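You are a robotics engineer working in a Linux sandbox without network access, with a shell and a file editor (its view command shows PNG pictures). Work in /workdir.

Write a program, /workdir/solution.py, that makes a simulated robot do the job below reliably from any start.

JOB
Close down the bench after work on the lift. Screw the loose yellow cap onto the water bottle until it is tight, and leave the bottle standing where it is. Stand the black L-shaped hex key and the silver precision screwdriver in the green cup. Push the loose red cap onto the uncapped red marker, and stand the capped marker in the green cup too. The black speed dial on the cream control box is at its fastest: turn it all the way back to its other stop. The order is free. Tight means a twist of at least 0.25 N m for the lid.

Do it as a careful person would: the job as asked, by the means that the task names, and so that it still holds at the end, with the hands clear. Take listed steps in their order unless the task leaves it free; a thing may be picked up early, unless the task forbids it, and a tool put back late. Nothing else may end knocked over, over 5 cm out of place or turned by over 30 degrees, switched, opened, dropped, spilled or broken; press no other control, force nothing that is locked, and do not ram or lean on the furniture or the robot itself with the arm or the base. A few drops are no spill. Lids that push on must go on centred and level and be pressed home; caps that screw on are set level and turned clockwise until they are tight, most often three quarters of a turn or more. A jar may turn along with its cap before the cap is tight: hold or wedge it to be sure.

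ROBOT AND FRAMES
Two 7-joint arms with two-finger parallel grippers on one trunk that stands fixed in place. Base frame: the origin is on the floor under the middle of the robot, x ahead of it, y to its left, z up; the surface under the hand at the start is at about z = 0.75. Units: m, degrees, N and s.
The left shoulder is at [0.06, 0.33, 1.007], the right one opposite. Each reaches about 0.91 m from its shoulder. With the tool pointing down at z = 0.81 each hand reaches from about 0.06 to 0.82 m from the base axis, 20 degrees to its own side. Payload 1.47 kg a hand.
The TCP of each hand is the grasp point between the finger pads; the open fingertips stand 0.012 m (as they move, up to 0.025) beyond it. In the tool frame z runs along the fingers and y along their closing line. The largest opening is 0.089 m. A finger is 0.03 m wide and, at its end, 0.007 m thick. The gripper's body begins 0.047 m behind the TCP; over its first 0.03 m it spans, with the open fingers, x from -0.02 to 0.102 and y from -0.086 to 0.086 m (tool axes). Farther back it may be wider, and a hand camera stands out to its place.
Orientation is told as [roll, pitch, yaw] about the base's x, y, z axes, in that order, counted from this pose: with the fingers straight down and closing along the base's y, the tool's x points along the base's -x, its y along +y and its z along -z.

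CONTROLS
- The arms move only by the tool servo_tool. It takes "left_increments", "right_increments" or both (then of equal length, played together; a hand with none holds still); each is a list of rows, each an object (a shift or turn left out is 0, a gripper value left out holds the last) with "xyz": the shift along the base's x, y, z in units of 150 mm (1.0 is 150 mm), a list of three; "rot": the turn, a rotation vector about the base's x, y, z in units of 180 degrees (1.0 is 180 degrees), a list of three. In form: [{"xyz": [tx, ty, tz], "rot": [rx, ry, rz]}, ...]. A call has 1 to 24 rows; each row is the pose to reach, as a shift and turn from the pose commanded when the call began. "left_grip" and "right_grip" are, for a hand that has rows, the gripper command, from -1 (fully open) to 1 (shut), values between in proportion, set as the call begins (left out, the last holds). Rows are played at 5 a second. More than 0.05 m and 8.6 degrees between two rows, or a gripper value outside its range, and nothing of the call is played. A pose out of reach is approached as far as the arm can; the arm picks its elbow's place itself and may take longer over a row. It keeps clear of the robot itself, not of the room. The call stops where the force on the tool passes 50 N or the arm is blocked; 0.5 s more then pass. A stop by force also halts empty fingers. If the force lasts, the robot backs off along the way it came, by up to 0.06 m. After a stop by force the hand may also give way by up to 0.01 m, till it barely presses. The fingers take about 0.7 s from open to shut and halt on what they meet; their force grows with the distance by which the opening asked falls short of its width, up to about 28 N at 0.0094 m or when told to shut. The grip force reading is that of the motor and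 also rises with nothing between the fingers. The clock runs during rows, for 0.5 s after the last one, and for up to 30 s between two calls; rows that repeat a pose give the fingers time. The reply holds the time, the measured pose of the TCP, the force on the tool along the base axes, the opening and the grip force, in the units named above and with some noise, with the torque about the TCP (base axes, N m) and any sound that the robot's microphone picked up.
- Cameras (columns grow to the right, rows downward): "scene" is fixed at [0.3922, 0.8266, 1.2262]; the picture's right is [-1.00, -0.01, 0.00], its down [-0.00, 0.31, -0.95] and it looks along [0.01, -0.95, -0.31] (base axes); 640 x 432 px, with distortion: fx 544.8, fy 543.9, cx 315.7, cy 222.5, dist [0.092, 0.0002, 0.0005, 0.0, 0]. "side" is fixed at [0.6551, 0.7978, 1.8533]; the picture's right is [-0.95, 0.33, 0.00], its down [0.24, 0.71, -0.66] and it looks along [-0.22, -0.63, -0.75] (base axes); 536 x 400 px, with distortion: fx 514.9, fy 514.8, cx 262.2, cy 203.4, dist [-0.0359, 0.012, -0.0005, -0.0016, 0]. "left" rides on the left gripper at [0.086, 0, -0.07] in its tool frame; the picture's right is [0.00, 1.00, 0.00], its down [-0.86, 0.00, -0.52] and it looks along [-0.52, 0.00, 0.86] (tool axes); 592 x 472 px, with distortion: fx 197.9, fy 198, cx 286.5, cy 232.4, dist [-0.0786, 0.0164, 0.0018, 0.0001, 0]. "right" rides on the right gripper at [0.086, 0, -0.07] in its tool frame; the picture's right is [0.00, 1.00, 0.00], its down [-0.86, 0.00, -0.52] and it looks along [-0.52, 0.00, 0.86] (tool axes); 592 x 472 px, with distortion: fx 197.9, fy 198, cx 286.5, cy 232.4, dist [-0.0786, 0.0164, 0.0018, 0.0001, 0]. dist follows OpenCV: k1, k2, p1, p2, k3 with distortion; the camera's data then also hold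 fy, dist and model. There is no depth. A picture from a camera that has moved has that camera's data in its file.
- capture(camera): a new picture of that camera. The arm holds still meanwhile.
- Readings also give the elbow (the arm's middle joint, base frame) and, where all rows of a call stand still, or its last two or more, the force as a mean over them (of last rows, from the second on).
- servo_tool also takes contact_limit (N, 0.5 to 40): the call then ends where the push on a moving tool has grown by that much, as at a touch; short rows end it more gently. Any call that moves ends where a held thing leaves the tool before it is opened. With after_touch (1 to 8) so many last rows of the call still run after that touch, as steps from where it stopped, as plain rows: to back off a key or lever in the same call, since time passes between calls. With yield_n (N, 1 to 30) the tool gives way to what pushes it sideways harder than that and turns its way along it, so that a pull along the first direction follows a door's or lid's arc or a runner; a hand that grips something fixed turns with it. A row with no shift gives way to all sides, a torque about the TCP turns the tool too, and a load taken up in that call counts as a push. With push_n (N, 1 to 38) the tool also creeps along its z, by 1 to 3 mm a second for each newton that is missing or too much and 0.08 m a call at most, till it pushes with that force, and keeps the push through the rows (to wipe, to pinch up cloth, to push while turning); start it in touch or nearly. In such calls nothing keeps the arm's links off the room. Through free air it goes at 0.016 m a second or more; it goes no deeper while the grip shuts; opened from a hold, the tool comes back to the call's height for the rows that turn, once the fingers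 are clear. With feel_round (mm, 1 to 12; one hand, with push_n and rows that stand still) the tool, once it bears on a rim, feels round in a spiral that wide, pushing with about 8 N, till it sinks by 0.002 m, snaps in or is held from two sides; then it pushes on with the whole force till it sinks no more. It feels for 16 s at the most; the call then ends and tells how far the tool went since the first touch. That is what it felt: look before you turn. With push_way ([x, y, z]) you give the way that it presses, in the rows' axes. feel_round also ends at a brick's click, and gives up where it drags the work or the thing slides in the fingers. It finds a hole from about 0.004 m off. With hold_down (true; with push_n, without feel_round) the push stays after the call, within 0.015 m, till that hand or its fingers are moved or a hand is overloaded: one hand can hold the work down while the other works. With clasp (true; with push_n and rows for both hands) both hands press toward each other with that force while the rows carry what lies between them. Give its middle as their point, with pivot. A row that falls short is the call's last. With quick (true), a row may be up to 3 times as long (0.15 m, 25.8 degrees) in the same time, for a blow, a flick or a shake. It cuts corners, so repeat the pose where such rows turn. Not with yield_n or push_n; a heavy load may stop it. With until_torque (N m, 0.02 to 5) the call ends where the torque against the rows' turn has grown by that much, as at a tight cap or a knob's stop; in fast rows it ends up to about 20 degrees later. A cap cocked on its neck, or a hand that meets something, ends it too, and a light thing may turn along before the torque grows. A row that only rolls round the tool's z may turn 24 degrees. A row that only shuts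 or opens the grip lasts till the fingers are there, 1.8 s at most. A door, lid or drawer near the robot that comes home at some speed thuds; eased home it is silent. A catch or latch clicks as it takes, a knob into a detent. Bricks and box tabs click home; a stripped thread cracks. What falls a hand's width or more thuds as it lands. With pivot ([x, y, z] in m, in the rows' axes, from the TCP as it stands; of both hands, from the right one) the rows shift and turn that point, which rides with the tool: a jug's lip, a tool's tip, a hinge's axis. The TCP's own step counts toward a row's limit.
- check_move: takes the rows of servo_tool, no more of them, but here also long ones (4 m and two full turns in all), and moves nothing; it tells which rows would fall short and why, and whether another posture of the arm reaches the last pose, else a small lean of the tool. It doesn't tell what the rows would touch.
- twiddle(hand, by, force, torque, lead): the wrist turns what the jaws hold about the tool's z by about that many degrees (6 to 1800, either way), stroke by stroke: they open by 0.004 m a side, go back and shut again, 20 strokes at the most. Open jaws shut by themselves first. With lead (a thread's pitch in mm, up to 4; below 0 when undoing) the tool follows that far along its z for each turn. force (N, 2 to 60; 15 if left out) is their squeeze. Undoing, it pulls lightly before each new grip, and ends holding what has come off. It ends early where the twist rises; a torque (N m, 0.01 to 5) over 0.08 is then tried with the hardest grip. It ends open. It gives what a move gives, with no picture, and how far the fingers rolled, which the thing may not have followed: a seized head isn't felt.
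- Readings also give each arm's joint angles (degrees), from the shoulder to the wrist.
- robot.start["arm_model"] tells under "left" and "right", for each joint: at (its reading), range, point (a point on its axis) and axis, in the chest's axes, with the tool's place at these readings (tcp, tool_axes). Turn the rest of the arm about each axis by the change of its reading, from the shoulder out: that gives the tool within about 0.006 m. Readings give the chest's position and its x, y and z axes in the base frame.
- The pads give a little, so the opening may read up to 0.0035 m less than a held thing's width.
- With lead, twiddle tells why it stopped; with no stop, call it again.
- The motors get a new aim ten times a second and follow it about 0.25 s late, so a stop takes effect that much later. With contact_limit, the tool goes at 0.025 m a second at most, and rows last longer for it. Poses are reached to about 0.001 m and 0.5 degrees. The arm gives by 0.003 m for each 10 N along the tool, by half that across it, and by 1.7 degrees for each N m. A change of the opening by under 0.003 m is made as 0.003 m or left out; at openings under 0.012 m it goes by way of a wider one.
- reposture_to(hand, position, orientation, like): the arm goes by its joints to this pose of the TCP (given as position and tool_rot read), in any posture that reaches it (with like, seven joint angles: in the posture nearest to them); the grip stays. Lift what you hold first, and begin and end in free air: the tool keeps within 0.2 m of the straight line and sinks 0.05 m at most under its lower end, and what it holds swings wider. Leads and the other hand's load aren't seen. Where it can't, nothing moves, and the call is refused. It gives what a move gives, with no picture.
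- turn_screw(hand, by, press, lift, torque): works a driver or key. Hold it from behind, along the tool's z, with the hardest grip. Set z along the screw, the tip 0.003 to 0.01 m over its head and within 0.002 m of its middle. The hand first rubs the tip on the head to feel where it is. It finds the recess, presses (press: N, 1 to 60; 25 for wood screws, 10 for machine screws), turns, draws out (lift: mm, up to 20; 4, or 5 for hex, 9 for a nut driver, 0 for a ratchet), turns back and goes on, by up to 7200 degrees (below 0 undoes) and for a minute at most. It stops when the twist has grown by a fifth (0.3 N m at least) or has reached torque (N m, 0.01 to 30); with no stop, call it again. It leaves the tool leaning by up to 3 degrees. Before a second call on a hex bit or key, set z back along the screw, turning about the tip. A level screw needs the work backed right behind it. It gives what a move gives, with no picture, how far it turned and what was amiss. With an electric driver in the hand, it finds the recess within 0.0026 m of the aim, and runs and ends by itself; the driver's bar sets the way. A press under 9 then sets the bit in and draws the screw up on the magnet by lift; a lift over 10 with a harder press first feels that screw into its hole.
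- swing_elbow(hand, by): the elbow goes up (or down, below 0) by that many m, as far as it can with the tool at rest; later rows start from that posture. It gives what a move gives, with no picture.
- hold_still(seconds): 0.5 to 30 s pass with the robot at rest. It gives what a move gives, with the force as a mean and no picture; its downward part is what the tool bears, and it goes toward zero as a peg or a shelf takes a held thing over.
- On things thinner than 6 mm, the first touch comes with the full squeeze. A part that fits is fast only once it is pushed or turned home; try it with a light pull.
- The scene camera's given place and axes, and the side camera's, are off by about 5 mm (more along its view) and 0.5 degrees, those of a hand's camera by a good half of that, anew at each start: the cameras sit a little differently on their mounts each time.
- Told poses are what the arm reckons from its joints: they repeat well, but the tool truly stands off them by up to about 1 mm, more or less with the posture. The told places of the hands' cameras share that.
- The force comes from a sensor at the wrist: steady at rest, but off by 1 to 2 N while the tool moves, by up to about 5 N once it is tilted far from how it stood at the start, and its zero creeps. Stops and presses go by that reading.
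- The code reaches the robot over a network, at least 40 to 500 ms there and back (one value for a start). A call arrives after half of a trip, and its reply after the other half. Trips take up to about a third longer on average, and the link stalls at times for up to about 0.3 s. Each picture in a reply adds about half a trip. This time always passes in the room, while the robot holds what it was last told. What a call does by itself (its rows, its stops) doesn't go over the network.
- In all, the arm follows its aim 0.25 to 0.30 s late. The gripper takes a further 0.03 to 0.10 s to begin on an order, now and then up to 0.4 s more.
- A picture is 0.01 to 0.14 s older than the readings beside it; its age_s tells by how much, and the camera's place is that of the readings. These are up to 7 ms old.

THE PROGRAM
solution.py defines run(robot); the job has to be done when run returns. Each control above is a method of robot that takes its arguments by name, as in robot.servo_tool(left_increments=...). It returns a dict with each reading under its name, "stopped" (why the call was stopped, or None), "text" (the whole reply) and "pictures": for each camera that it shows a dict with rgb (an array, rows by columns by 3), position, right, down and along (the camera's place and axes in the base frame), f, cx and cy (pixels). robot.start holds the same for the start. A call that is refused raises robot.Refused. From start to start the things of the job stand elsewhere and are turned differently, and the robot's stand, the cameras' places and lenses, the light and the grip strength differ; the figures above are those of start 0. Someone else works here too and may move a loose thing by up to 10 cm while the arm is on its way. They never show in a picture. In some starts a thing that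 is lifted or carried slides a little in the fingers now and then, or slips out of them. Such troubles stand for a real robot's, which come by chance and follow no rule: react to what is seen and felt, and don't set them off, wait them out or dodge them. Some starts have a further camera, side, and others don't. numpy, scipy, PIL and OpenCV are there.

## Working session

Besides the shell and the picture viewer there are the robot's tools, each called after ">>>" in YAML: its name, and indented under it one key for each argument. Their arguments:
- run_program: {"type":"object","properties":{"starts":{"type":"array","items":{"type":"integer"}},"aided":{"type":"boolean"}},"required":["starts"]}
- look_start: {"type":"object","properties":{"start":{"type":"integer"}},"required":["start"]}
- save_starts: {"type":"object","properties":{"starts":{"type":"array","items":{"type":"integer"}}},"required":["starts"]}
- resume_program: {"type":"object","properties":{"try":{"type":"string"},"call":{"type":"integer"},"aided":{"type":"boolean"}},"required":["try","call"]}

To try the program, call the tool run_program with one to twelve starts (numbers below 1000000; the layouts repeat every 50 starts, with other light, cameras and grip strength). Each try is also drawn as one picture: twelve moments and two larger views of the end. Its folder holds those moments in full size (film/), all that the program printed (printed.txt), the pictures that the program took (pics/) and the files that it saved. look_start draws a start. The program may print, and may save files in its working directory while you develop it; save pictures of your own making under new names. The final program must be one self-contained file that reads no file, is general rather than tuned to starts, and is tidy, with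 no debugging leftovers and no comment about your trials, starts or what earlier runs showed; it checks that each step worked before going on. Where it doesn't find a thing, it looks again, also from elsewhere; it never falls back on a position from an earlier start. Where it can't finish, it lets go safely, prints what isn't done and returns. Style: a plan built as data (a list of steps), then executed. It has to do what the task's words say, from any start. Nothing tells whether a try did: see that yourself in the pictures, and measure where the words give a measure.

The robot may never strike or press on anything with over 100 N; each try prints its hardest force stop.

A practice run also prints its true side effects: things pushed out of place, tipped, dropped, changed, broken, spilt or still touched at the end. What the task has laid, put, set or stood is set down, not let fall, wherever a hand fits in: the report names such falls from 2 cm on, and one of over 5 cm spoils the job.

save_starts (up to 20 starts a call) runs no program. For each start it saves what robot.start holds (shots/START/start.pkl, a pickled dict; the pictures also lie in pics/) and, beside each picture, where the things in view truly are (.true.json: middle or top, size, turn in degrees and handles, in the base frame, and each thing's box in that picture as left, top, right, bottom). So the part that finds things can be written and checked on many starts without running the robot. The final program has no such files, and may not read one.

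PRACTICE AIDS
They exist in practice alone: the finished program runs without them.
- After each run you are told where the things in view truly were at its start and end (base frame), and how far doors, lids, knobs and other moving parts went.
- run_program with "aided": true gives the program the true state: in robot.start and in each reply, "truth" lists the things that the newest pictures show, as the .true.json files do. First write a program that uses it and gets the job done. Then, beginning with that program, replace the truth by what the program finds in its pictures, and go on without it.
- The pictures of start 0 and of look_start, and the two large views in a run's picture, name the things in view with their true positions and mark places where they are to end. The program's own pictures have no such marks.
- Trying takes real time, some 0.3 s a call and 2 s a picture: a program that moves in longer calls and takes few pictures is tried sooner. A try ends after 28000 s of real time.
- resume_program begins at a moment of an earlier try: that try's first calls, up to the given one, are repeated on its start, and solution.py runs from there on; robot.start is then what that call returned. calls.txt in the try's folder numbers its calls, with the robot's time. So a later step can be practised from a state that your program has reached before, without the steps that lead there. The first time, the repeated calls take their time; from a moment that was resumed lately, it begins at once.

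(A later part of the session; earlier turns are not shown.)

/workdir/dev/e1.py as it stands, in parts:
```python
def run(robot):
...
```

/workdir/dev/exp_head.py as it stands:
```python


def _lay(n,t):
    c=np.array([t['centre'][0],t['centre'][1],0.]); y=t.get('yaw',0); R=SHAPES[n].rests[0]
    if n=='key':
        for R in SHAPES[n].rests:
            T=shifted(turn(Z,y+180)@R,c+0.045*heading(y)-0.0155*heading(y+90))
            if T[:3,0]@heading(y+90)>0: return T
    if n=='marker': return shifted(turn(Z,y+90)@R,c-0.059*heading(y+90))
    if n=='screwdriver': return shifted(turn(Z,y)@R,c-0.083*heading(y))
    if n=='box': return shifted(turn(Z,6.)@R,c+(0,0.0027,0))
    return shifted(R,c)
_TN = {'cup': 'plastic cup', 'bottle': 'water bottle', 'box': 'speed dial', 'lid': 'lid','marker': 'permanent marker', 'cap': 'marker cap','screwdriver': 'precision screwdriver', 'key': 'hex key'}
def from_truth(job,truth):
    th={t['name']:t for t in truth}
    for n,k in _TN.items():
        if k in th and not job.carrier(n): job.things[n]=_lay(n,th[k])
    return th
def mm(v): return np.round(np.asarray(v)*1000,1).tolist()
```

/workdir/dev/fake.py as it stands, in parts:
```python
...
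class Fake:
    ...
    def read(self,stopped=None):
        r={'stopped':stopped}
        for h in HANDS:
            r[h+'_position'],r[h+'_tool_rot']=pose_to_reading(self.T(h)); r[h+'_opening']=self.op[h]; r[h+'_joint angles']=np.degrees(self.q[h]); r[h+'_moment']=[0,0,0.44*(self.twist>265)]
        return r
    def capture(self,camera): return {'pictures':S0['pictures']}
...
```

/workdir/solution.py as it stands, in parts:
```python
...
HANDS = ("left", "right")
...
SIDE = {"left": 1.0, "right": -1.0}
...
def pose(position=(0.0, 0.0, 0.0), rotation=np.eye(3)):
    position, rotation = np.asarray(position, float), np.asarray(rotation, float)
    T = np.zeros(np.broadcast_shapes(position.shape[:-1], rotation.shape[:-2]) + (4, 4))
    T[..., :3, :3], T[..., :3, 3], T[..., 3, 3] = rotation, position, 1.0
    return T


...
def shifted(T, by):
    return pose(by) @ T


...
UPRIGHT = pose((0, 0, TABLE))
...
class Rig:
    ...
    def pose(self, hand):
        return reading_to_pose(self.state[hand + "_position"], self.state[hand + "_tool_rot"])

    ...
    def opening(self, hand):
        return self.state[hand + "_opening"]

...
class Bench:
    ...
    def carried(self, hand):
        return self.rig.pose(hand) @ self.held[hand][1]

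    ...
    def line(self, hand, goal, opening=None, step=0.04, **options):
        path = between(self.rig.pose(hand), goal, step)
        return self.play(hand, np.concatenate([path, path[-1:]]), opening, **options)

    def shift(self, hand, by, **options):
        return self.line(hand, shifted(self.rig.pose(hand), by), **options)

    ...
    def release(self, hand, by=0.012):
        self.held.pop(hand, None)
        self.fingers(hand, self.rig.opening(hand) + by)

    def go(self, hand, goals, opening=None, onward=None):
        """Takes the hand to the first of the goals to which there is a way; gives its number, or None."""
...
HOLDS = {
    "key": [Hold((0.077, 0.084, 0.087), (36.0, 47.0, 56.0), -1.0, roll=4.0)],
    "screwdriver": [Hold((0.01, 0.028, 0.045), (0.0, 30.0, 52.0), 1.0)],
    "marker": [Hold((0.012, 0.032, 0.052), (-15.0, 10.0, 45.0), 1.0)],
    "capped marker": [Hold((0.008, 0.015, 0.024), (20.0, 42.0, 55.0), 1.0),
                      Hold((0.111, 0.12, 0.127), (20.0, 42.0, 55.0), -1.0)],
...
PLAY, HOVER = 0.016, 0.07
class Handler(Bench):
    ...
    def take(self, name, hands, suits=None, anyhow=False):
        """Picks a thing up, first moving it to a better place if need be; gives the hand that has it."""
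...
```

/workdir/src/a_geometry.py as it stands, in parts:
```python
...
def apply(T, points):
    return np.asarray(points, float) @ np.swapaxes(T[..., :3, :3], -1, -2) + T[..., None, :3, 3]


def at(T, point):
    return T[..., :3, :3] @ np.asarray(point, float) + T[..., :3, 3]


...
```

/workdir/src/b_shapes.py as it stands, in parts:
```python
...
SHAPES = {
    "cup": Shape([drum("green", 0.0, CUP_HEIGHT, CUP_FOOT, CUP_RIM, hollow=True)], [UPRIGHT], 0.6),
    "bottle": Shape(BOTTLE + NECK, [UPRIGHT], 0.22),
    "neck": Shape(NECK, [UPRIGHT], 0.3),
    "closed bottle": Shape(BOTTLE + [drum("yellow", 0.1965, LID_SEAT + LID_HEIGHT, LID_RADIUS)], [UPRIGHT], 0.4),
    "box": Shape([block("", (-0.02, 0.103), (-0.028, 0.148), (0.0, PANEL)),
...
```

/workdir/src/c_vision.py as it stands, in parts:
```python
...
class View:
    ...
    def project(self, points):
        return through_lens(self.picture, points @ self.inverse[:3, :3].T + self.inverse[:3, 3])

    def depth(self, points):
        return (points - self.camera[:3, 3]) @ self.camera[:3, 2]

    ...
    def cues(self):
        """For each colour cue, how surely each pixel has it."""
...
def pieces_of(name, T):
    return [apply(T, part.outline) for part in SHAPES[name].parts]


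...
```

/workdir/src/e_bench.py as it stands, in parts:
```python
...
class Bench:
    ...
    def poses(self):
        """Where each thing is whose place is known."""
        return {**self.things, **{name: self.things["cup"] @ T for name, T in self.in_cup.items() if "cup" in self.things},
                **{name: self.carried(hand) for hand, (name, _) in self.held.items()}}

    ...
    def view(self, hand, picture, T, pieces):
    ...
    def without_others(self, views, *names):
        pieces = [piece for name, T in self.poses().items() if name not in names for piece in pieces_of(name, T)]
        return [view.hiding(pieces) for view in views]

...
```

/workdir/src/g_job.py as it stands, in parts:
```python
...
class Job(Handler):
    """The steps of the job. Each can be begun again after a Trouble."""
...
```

```bash
cd /workdir; cat > dev/off.py <<'E'
"""Offline: rebuild the job and its views from the pickles of a dev run."""
import sys,pickle,json,glob,time
exec(''.join(open(f).read() for f in sorted(glob.glob('src/[a-z]_*.py'))))
exec(open('dev/exp_head.py').read())
def load(f): return pickle.load(open(f,'rb'))
S0=load('shots/0/start.pkl')
def rundir(r): return glob.glob('runs/%03d_*'%r)[0]
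def job_at(r,*ns):
    """job as it was at the last of the looks, and the views"""
    ds=[load(rundir(r)+'/s%03d.pkl'%n) for n in ns]; d=ds[-1]
    class R: start={**S0,**d['state']}
    job=Job(R); job.__dict__.update(d['job']); job.rig.state.update(d['state'])
    job.truth={}
    for x in ds: job.truth.update(x['truth'])
    return job,[job.view(*x['stance']) for x in ds]
def centre(name,T):
    if name=='box': return at(T,(0,-0.0027,0.054))
    if name=='capped marker': return at(T,(0,0,0.059))
    if 'bottle' in name or name=='neck': return at(T,(0,0,0.1065))
    return at(T,SHAPES[name].middle)
_TN.update({'capped marker':'permanent marker','closed bottle':'water bottle','neck':'water bottle'})
def err(job,name,T):
    t=job.truth.get(_TN[name]); return None if t is None or T is None else mm(centre(name,T)-t['centre'])
def cue_image(v):
    m=v.cues(); im=np.zeros(v.rgb.shape,np.float32)
    for k,c in(('steel',(110,110,110)),('pale',(145,145,145)),('red',(0,0,255)),('yellow',(0,255,255)),('green',(0,200,0)),('blue',(255,60,0))): im+=m[k][...,None]*np.array(c)
    im[v.backed==0]=im[v.backed==0]*0.7+(60,50,0); im[v.seen==0]=im[v.seen==0]*0.5+(80,0,80); return im.clip(0,255).astype(np.uint8)
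def tile(v,items,size=380,cue=False,focus=0,pad=25):
    """crop round items[focus] with all items=(name,T) drawn"""
    im=cue_image(v) if cue else v.rgb[...,::-1].astype(np.uint8)
    p=v.project(apply(items[focus][1],SHAPES[items[focus][0]].outline)); p=np.clip(p,0,v.rgb.shape[1::-1]); c=(p.min(0)+p.max(0))/2; s=np.ptp(p,axis=0).max()+2*pad; k=size/s
    M=np.array([[k,0,size/2-k*c[0]],[0,k,size/2-k*c[1]]]); im=cv2.warpAffine(im,M,(size,size),flags=cv2.INTER_CUBIC)
    for j,(n,T) in enumerate(items):
        for piece in pieces_of(n,T):
            if v.depth(piece).min()>0.01:
                q=v.project(piece)@M[:,:2].T+M[:,2]; cv2.polylines(im,[cv2.convexHull(np.round(np.clip(q,-4000,4000)*16).astype(np.int32))],True,[(255,0,255),(255,255,0),(0,255,0)][j%3],1,cv2.LINE_AA,4)
    return im
def sheet(ims,n=4,out='dev/m.png'):
    ims=list(ims)
    while len(ims)%n: ims.append(ims[0]*0)
    cv2.imwrite(out,np.vstack([np.hstack(ims[k:k+n]) for k in range(0,len(ims),n)]))
E
cat > dev/t1.py <<'E'
exec(open('dev/off.py').read())
ims=[]
for ns,name in(((56,),'box'),((312,),'cup'),((183,),'cup'),((285,),'cup'),((300,301),'screwdriver'),((32,33),'neck'),):
    job,views=job_at(11,*ns); T=job.poses()['bottle' if name=='neck' else name]
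    for v in job.without_others(views,'bottle' if name=='neck' else name):
        ims+=[tile(v,[(name,T)]),tile(v,[(name,T)],cue=True)]
sheet(ims)
E
python dev/t1.py
```

```text
(no output)
```

View /workdir/dev/m.png

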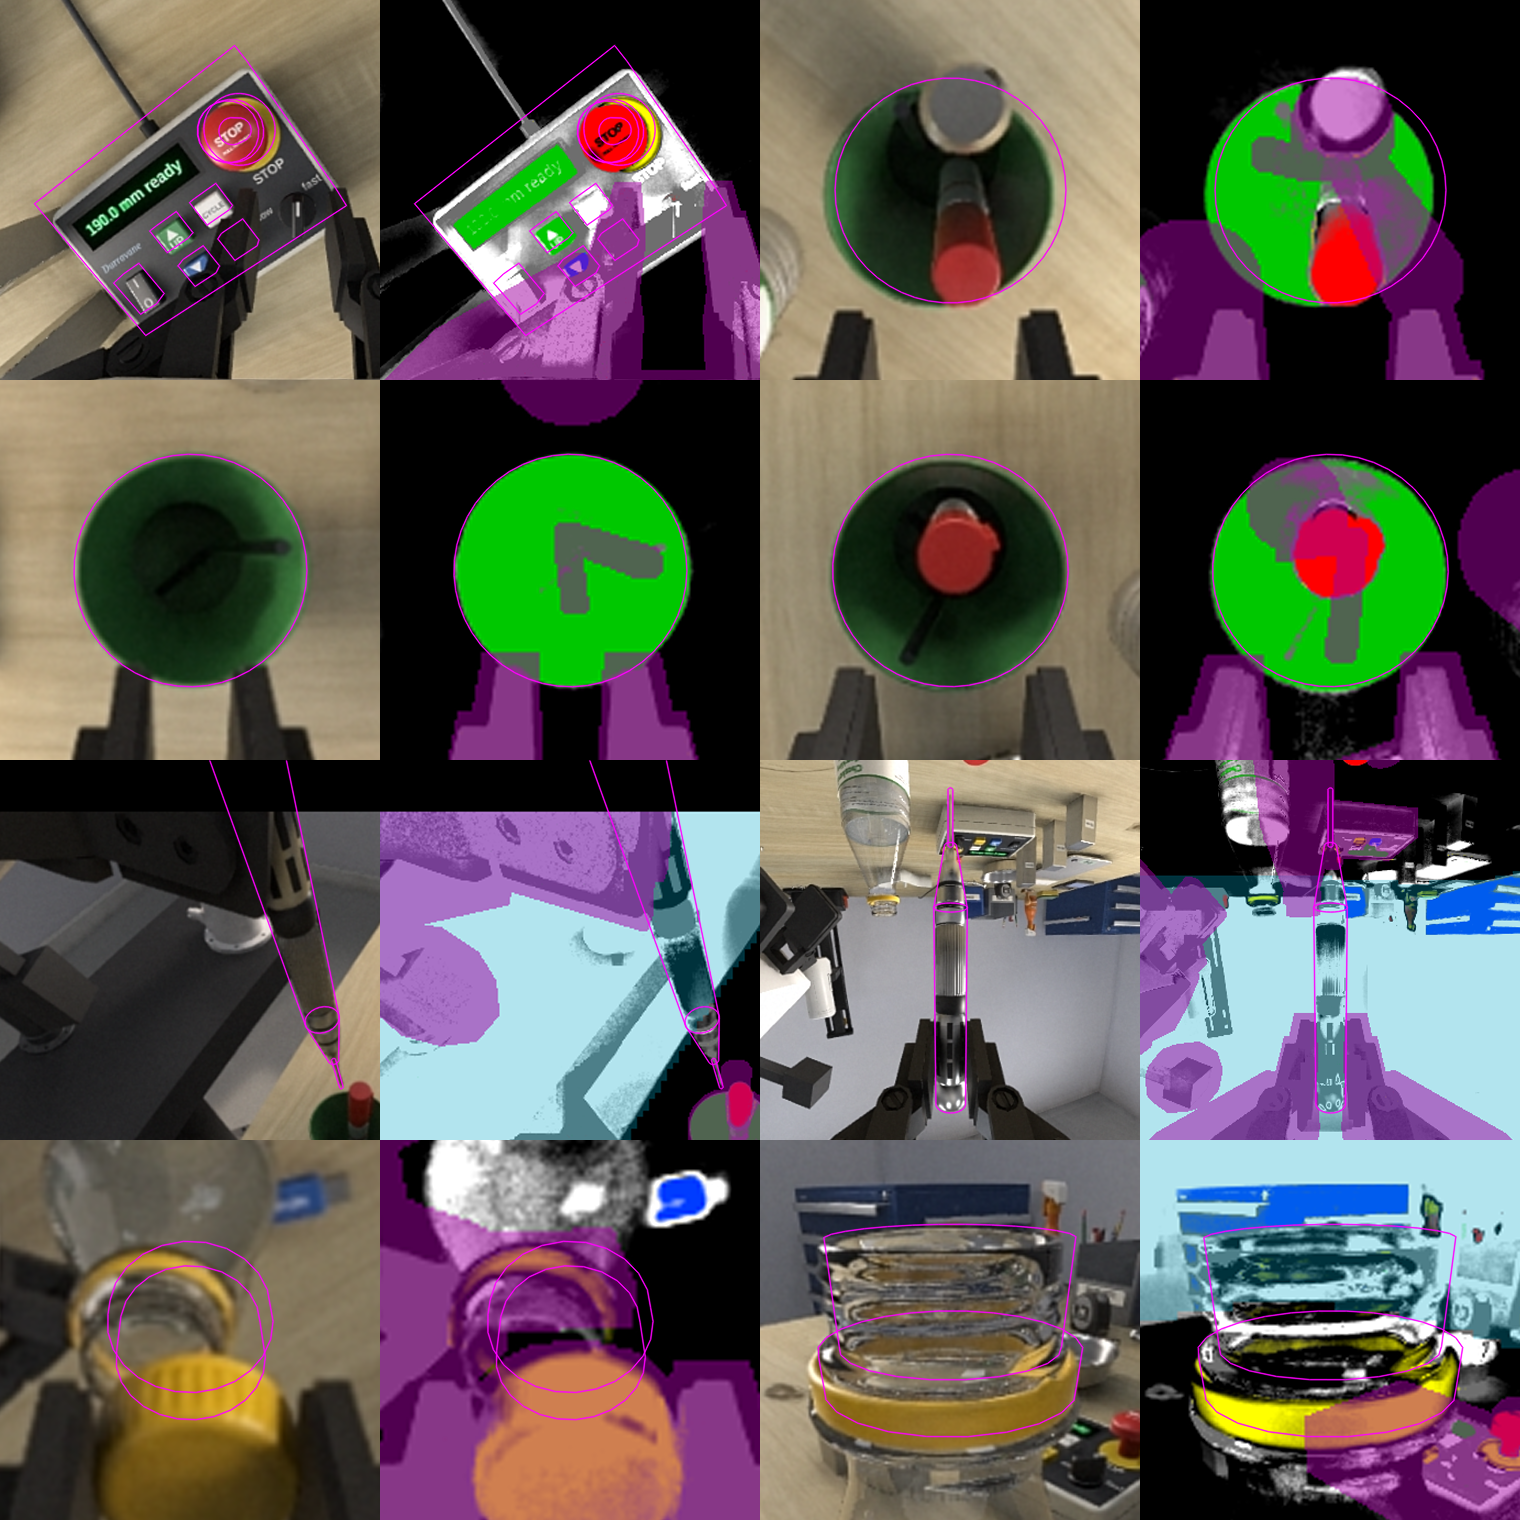

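```bash
cd /workdir; cat > dev/e2.py <<'E'
def run(robot):
    job=Job(robot); from_truth(job,robot.start['truth']); rig=job.rig; rng=np.random.default_rng(1); th={}
    off=job.things['cap'][:3,3]-(0.37,0.261,0.75)
    job.things.setdefault('lid',shifted(UPRIGHT,off+(0.65,-0.1,0)))
    def look(h):
        t=robot.capture(camera=h)['truth']; th.clear(); th.update({x['name']:x for x in t}); from_truth(job,t); return 1
    job.look=look; job.refit=lambda n,v:job.things[n]; job.notice_changes=lambda *a:0
    for name in ('screwdriver','marker','lid','cap'):
      try:
        h=job.take(name,HANDS,anyhow=True) if name in HOLDS and name!='cap' else job.take(name,HANDS); out=[]; home=rig.pose(h)
        def note():
            look(h); t=th.get(_TN[name]); T=rig.pose(h)
            if t is None: return out.append('?')
            d=T[:3,:3].T@(t['centre']-at(job.carried(h),SHAPES[name].middle))
            tl=np.degrees(np.arccos(job.carried(h)[2,2]))
            out.append('%.0fs[%.0f %.0f %.0f|%s/%.0f|%.1f]'%(rig.state['t'],*(1e3*d),t['tilt'],tl,1e3*rig.opening(h)))
        note()
        for k in range(5):
            job.line(h,pose((0.47+0.06*(k%2),SIDE[h]*(0.1+0.12*(k%2)),1.08),home[:3,:3])) if k else job.shift(h,0.22*Z); note()
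        job.go(h,home[None]); note()
        job.line(h,shifted(home,-HOVER*Z),step=0.004,contact_limit=3.0); job.release(h,0.016); job.shift(h,0.07*Z); look(h)
      except Trouble as e: out.append(str(e)+' '+rig.heard); look(h); out.append(str(th.get(_TN[name])))
      print(name,*out)
E
cat src/[a-z]_*.py dev/exp_head.py dev/e2.py > solution.py
```

```text
(no output)
```

>>> run_program:
  starts: [1,2,3,4]
  aided: true

```text
start 1: the program ran to its end; ended at 202 s after 107 calls; force stops 0; side effects: none; picture: runs/014_start1/film.png
truly, at the start (base frame, m): water bottle middle [0.403, -0.146, 0.856], turned -78.0 degrees; hex key middle [0.45, 0.377, 0.752], turned -3.0 degrees; plastic cup middle [0.567, -0.152, 0.8], turned -64.0 degrees; permanent marker middle [0.499, 0.0, 0.759], turned -90.0 degrees; precision screwdriver middle [0.374, -0.415, 0.759], turned 106.0 degrees; speed dial middle [0.792, -0.003, 0.804], turned to 70.0 degrees (shut 0.0, open 70.0); marker cap middle [0.42, 0.161, 0.773], turned -90.0 degrees
truly, at the end (base frame, m): water bottle middle [0.403, -0.146, 0.856], turned -78.0 degrees; hex key middle [0.45, 0.377, 0.752], turned -3.0 degrees; plastic cup middle [0.567, -0.152, 0.8], turned -64.0 degrees; permanent marker middle [0.499, 0.001, 0.759], turned -90.0 degrees; precision screwdriver middle [0.373, -0.415, 0.759], turned 106.0 degrees; speed dial middle [0.792, -0.003, 0.804], turned to 70.0 degrees (shut 0.0, open 70.0); marker cap middle [0.421, 0.16, 0.773], turned -90.0 degrees; short test block middle [0.7, 0.2, 0.787], turned -93.0 degrees; middle test block middle [0.78, 0.215, 0.795], turned -88.0 degrees; power switch middle [0.792, 0.118, 0.798], turned to 20.0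 degrees (shut 0.0, open 20.0); down button middle [0.788, 0.073, 0.798], slid to -0.0 (shut 0.0, open 0.003); usb stick middle [0.664, -0.117, 0.754], turned -20.0 degrees; probe button middle [0.791, 0.04, 0.798], slid to -0.0 (shut 0.0, open 0.003); up button middle [0.816, 0.076, 0.798], slid to -0.0 (shut 0.0, open 0.003); cycle button middle [0.82, 0.043, 0.798], slid to -0.0 (shut 0.0, open 0.003); jog box middle [0.828, 0.061, 0.773], turned -84.0 degrees
truly, parts that move: speed dial turns from 0 (shut) to 70 (open) degrees: 70 at the start, 70 to 70 on the way, 70 at the end; network plug tab turns from 0 (shut) to 14 (open) degrees: -0 at the start, -0 to -0 on the way, -0 at the end; ctrl key slides from 0 (shut) to 2 (open) mm: -0 at the start, -0 to -0 on the way, -0 at the end; fn key slides from 0 (shut) to 2 (open) mm: -0 at the start, -0 to -0 on the way, -0 at the end; shift key slides from 0 (shut) to 2 (open) mm: -0 at the start, -0 to -0 on the way, -0 at the end; caps key slides from 0 (shut) to 2 (open) mm: -0 at the start, -0 to -0 on the way, -0 at the end; super key slides from 0 (shut) to 2 (open) mm: -0 at the start, -0 to -0 on the way, -0 at the end; tab key slides from 0 (shut) to 2 (open) mm: -0 at the start, -0 to -0 on the way, -0 at the end
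screwdriver 29s[0 -1 1|1/90|16.0] 32s[0 -1 0|1/90|16.0] 38s[-0 -1 0|1/90|16.0] 40s[-1 -1 -0|1/90|16.0] 43s[-0 0 -0|1/90|16.0] 46s[-0 -1 0|1/90|16.0] 51s[-0 -1 0|1/90|16.0]
marker 79s[-0 -0 -0|90/90|17.7] 82s[-0 -0 0|90/90|17.7] 85s[0 -0 0|90/90|17.7] 87s[-0 -1 0|90/90|17.7] 90s[-1 -0 -0|90/90|17.7] 92s[-1 -1 0|90/90|17.7] 96s[0 -1 0|89/90|17.7]
lid 129s[-0 -1 -0|0/0|31.3] 132s[-0 -0 -0|0/0|31.3] 136s[-0 -1 0|0/0|31.3] 138s[-0 -1 -0|0/1|31.3] 141s[-1 -1 1|0/0|31.3] 143s[-1 -1 -0|0/0|31.3] 148s[0 -1 -0|0/0|31.3]
cap 174s[-0 -0 -0|0/0|20.1] 177s[-0 -0 0|0/0|20.1] 181s[1 -1 1|0/0|20.1] 184s[1 -0 0|0/0|20.1] 186s[0 -0 -0|1/0|20.1] 188s[1 -0 -0|0/0|20.1] 193s[-0 0 -0|0/0|20.1]

start 2: the program ran to its end; ended at 160 s after 108 calls; force stops 0; side effects: none; picture: runs/014_start2/film.png
truly, at the start (base frame, m): water bottle middle [0.382, -0.077, 0.856], turned 35.0 degrees; hex key middle [0.475, 0.398, 0.752], turned -35.0 degrees; plastic cup middle [0.567, 0.241, 0.8], turned -118.0 degrees; permanent marker middle [0.449, 0.1, 0.759], turned -90.0 degrees; precision screwdriver middle [0.486, -0.105, 0.759], turned 73.0 degrees; speed dial middle [0.742, 0.097, 0.804], turned to 70.0 degrees (shut 0.0, open 70.0); marker cap middle [0.37, 0.261, 0.773], turned -90.0 degrees
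truly, at the end (base frame, m): water bottle middle [0.382, -0.077, 0.856], turned 35.0 degrees; hex key middle [0.475, 0.398, 0.752], turned -35.0 degrees; plastic cup middle [0.567, 0.241, 0.8], turned -118.0 degrees; permanent marker middle [0.449, 0.101, 0.759], turned -90.0 degrees; precision screwdriver middle [0.482, -0.103, 0.759], turned 72.0 degrees; speed dial middle [0.742, 0.097, 0.804], turned to 70.0 degrees (shut 0.0, open 70.0); marker cap middle [0.371, 0.262, 0.773], turned -89.0 degrees; short test block middle [0.65, 0.3, 0.787], turned -93.0 degrees; middle test block middle [0.73, 0.315, 0.795], turned -88.0 degrees; power switch middle [0.742, 0.218, 0.798], turned to 20.0 degrees (shut 0.0, open 20.0); down button middle [0.738, 0.173, 0.798], slid to -0.0 (shut 0.0, open 0.003); usb stick middle [0.614, -0.017, 0.754], turned -20.0 degrees; probe button middle [0.741, 0.14, 0.798], slid to -0.0 (shut 0.0, open 0.003); up button middle [0.766, 0.176, 0.798], slid to -0.0 (shut 0.0, open 0.003); cycle button middle [0.77, 0.143, 0.798], slid to -0.0 (shut 0.0, open 0.003); jog box middle [0.778, 0.161, 0.773], turned -84.0 degrees
truly, parts that move: speed dial turns from 0 (shut) to 70 (open) degrees: 70 at the start, 70 to 70 on the way, 70 at the end; ctrl key slides from 0 (shut) to 2 (open) mm: -0 at the start, -0 to -0 on the way, -0 at the end; caps key slides from 0 (shut) to 2 (open) mm: -0 at the start, -0 to -0 on the way, -0 at the end; shift key slides from 0 (shut) to 2 (open) mm: -0 at the start, -0 to -0 on the way, -0 at the end; tab key slides from 0 (shut) to 2 (open) mm: -0 at the start, -0 to -0 on the way, -0 at the end; backtick key slides from 0 (shut) to 2 (open) mm: -0 at the start, -0 to -0 on the way, -0 at the end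; fn key slides from 0 (shut) to 2 (open) mm: -0 at the start, -0 to -0 on the way, -0 at the end; one key slides from 0 (shut) to 2 (open) mm: -0 at the start, -0 to -0 on the way, -0 at the end
screwdriver 25s[0 -1 0|1/90|15.9] 27s[0 -0 0|1/90|15.9] 30s[-0 -0 1|1/90|15.9] 31s[0 0 0|1/90|15.9] 33s[-0 0 -0|1/90|15.9] 35s[-1 -1 0|1/90|15.9] 39s[0 0 0|1/90|15.9]
marker 63s[-0 -0 -0|90/90|17.5] 65s[-0 1 -0|90/90|17.5] 66s[0 0 0|90/90|17.5] 68s[0 0 -0|90/90|17.5] 70s[-0 0 1|90/90|17.5] 71s[-0 0 -0|90/90|17.5] 74s[0 -0 0|90/90|17.5]
lid 102s[-0 0 1|0/0|31.3] 104s[0 -0 -0|0/0|31.3] 106s[1 0 0|0/0|31.3] 108s[-0 0 0|0/0|31.3] 109s[-0 0 -0|0/0|31.3] 111s[0 0 0|0/0|31.3] 114s[-0 0 -1|0/0|31.3]
cap 138s[1 0 0|0/0|18.4] 140s[-0 0 0|0/0|18.4] 144s[-0 1 -0|0/0|18.4] 145s[-0 0 0|0/0|18.4] 147s[0 1 0|0/0|18.4] 149s[0 0 0|0/0|18.4] 153s[-0 0 0|0/0|18.4]

start 3: the program ran to its end; ended at 173 s after 91 calls; force stops 0; side effects: none; picture: runs/014_start3/film.png
truly, at the start (base frame, m): water bottle middle [0.456, 0.172, 0.856], turned 38.0 degrees; hex key middle [0.462, 0.321, 0.752], turned 82.0 degrees; plastic cup middle [0.57, 0.1, 0.8], turned -90.0 degrees; permanent marker middle [0.449, 0.05, 0.759], turned -90.0 degrees; precision screwdriver middle [0.564, -0.183, 0.759], turned 84.0 degrees; speed dial middle [0.742, 0.047, 0.804], turned to 70.0 degrees (shut 0.0, open 70.0); marker cap middle [0.37, 0.211, 0.773], turned -90.0 degrees
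truly, at the end (base frame, m): water bottle middle [0.456, 0.172, 0.856], turned 38.0 degrees; hex key middle [0.462, 0.321, 0.752], turned 82.0 degrees; plastic cup middle [0.57, 0.1, 0.8], turned -90.0 degrees; permanent marker middle [0.448, 0.049, 0.759], turned -90.0 degrees; precision screwdriver middle [0.577, -0.103, 0.759], turned 81.0 degrees; speed dial middle [0.742, 0.047, 0.804], turned to 70.0 degrees (shut 0.0, open 70.0); marker cap middle [0.37, 0.212, 0.773], turned -78.0 degrees; short test block middle [0.65, 0.25, 0.787], turned -93.0 degrees; middle test block middle [0.73, 0.265, 0.795], turned -88.0 degrees; lid middle [0.525, -0.115, 0.756], turned 103.0 degrees; power switch middle [0.742, 0.168, 0.798], turned to 20.0 degrees (shut 0.0, open 20.0); down button middle [0.738, 0.123, 0.798], slid to -0.0 (shut 0.0, open 0.003); usb stick middle [0.614, -0.067, 0.754], turned -20.0 degrees; probe button middle [0.741, 0.09, 0.798], slid to -0.0 (shut 0.0, open 0.003); up button middle [0.766, 0.126, 0.798], slid to -0.0 (shut 0.0, open 0.003); cycle button middle [0.77, 0.093, 0.798], slid to -0.0 (shut 0.0, open 0.003)
truly, parts that move: speed dial turns from 0 (shut) to 70 (open) degrees: 70 at the start, 70 to 70 on the way, 70 at the end; probe button slides from 0 (shut) to 3 (open) mm: -0 at the start, -0 to -0 on the way, -0 at the end; emergency stop slides from 0 (shut) to 7 (open) mm: 0 at the start, 0 to 0 on the way, 0 at the end; down button slides from 0 (shut) to 3 (open) mm: -0 at the start, -0 to -0 on the way, -0 at the end; cycle button slides from 0 (shut) to 3 (open) mm: -0 at the start, -0 to -0 on the way, -0 at the end; up button slides from 0 (shut) to 3 (open) mm: -0 at the start, -0 to -0 on the way, -0 at the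 end; power switch turns from 0 (shut) to 20 (open) degrees: 20 at the start, 20 to 20 on the way, 20 at the end; network plug tab turns from 0 (shut) to 14 (open) degrees: -0 at the start, -0 to -0 on the way, -0 at the end
screwdriver 33s[1 0 0|1/90|16.1] the screwdriver slipped from the fingers thud {'name': 'precision screwdriver', 'centre': [0.577, -0.103, 0.759], 'size': [0.166, 0.018, 0.018], 'yaw': 81.0, 'tilt': 18, 'foot_top_z': [0.746, 0.771]}
marker 67s[-0 -0 -0|90/90|17.5] 69s[-0 0 -0|90/90|17.5] 72s[0 -1 0|90/90|17.5] 74s[0 -0 -0|90/90|17.5] 76s[0 -0 -0|91/91|17.5] 78s[-0 0 -0|91/90|17.5] 82s[-0 -1 2|92/90|17.5]
lid 118s[-1 1 0|0/0|31.1] 120s[0 2 -1|0/0|31.1] 123s[-0 1 0|0/0|31.1] 125s[0 1 -0|0/0|31.1] the lid slipped from the fingers thudthud {'name': 'lid', 'centre': [0.525, -0.115, 0.756], 'size': [0.032, 0.032, 0.013], 'yaw': 103.0, 'tilt': 180, 'foot_top_z': [0.75, 0.763]}
cap 148s[1 0 0|0/0|17.8] 150s[1 0 0|0/0|17.8] 154s[1 -0 0|0/0|17.8] 156s[1 -0 -0|0/0|17.8] 158s[1 0 -0|0/0|17.8] 160s[1 0 -1|0/0|17.8] 165s[0 1 -2|0/0|17.8]

start 4: the program ran to its end; ended at 175 s after 112 calls; force stops 0; side effects: none; picture: runs/014_start4/film.png
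truly, at the start (base frame, m): water bottle middle [0.49, -0.06, 0.856], turned 0.0 degrees; hex key middle [0.453, 0.132, 0.752], turned -114.0 degrees; plastic cup middle [0.616, 0.076, 0.8], turned -172.0 degrees; permanent marker middle [0.499, 0.05, 0.759], turned -90.0 degrees; precision screwdriver middle [0.512, -0.24, 0.759], turned -93.0 degrees; speed dial middle [0.792, 0.047, 0.804], turned to 70.0 degrees (shut 0.0, open 70.0); marker cap middle [0.42, 0.211, 0.773], turned -90.0 degrees
truly, at the end (base frame, m): water bottle middle [0.49, -0.06, 0.856], turned 0.0 degrees; hex key middle [0.524, 0.2, 0.752], turned -124.0 degrees; plastic cup middle [0.616, 0.076, 0.8], turned -172.0 degrees; permanent marker middle [0.498, 0.048, 0.759], turned -90.0 degrees; precision screwdriver middle [0.511, -0.239, 0.759], turned -93.0 degrees; speed dial middle [0.792, 0.047, 0.804], turned to 70.0 degrees (shut 0.0, open 70.0); marker cap middle [0.42, 0.211, 0.773], turned -89.0 degrees; short test block middle [0.7, 0.25, 0.787], turned -93.0 degrees; middle test block middle [0.78, 0.265, 0.795], turned -88.0 degrees; power switch middle [0.792, 0.168, 0.798], turned to 20.0 degrees (shut 0.0, open 20.0); down button middle [0.788, 0.123, 0.798], slid to -0.0 (shut 0.0, open 0.003); usb stick middle [0.664, -0.067, 0.754], turned -20.0 degrees; probe button middle [0.791, 0.09, 0.798], slid to -0.0 (shut 0.0, open 0.003); up button middle [0.816, 0.126, 0.798], slid to -0.0 (shut 0.0, open 0.003); cycle button middle [0.82, 0.093, 0.798], slid to -0.0 (shut 0.0, open 0.003); jog box middle [0.828, 0.111, 0.773], turned -84.0 degrees
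truly, parts that move: speed dial turns from 0 (shut) to 70 (open) degrees: 70 at the start, 70 to 70 on the way, 70 at the end; backtick key slides from 0 (shut) to 2 (open) mm: -0 at the start, -0 to -0 on the way, -0 at the end; tab key slides from 0 (shut) to 2 (open) mm: -0 at the start, -0 to -0 on the way, -0 at the end; caps key slides from 0 (shut) to 2 (open) mm: -0 at the start, -0 to -0 on the way, -0 at the end; ctrl key slides from 0 (shut) to 2 (open) mm: -0 at the start, -0 to -0 on the way, -0 at the end; shift key slides from 0 (shut) to 2 (open) mm: -0 at the start, -0 to -0 on the way, -0 at the end; one key slides from 0 (shut) to 2 (open) mm: -0 at the start, -0 to -0 on the way, -0 at the end; probe button slides from 0 (shut) to 3 (open) mm: -0 at the start, -0 to -0 on the way, -0 at the end
screwdriver 25s[-0 0 1|1/90|16.0] 27s[-0 -0 0|1/90|16.0] 28s[-0 -0 0|1/90|16.0] 30s[-0 0 0|1/90|16.0] 32s[0 -0 0|1/90|16.0] 33s[0 -1 0|1/90|16.0] 37s[0 0 0|1/90|16.0]
marker 72s[0 -0 0|90/90|17.5] 74s[0 0 0|90/90|17.5] 76s[0 -1 0|90/90|17.5] 78s[1 -1 0|90/90|17.5] 79s[0 -1 1|89/90|17.5] 81s[0 -0 1|89/90|17.5] 84s[0 0 1|89/90|17.5]
solution.py:1725: RuntimeWarning: invalid value encountered in arccos
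  tl=np.degrees(np.arccos(job.carried(h)[2,2]))
lid 118s[0 0 -0|0/0|31.2] 120s[0 -0 -0|0/0|31.2] 122s[0 -0 1|0/nan|31.2] 124s[-0 -0 -0|0/0|31.2] 126s[0 0 -0|0/0|31.2] 128s[-1 0 -0|0/0|31.2] 131s[0 -0 -4|0/nan|31.2]
cap 154s[0 -1 1|0/0|20.0] 156s[-0 -0 1|0/0|20.0] 159s[0 -1 0|0/0|20.0] 161s[0 -0 1|0/0|20.0] 162s[1 -0 1|0/0|20.0] 164s[-0 -0 0|0/0|20.0] 168s[-0 -0 0|0/0|20.0]
```

```bash
cd /workdir; python - <<'E'
p='dev/e2.py'; s=open(p).read()
s=s.replace("tl=np.degrees(np.arccos(job.carried(h)[2,2]))","tl=np.degrees(np.arccos(min(1,job.carried(h)[2,2])))\n            if np.abs(d).max()<0.0016 and name!='screwdriver' and abs(tl-t['tilt'])<2.5 or np.abs(d).max()<0.0016 and name=='screwdriver': return out.append('.')")
s=s.replace("out.append(str(th.get(_TN[name])))","out.append(str({k:v for k,v in th.get(_TN[name],{}).items() if k in('centre','tilt')}))").replace("      try:\n","      out=[]\n      try:\n")
open(p,'w').write(s)
E
cat src/[a-z]_*.py dev/exp_head.py dev/e2.py > solution.py
```

```text
(no output)
```

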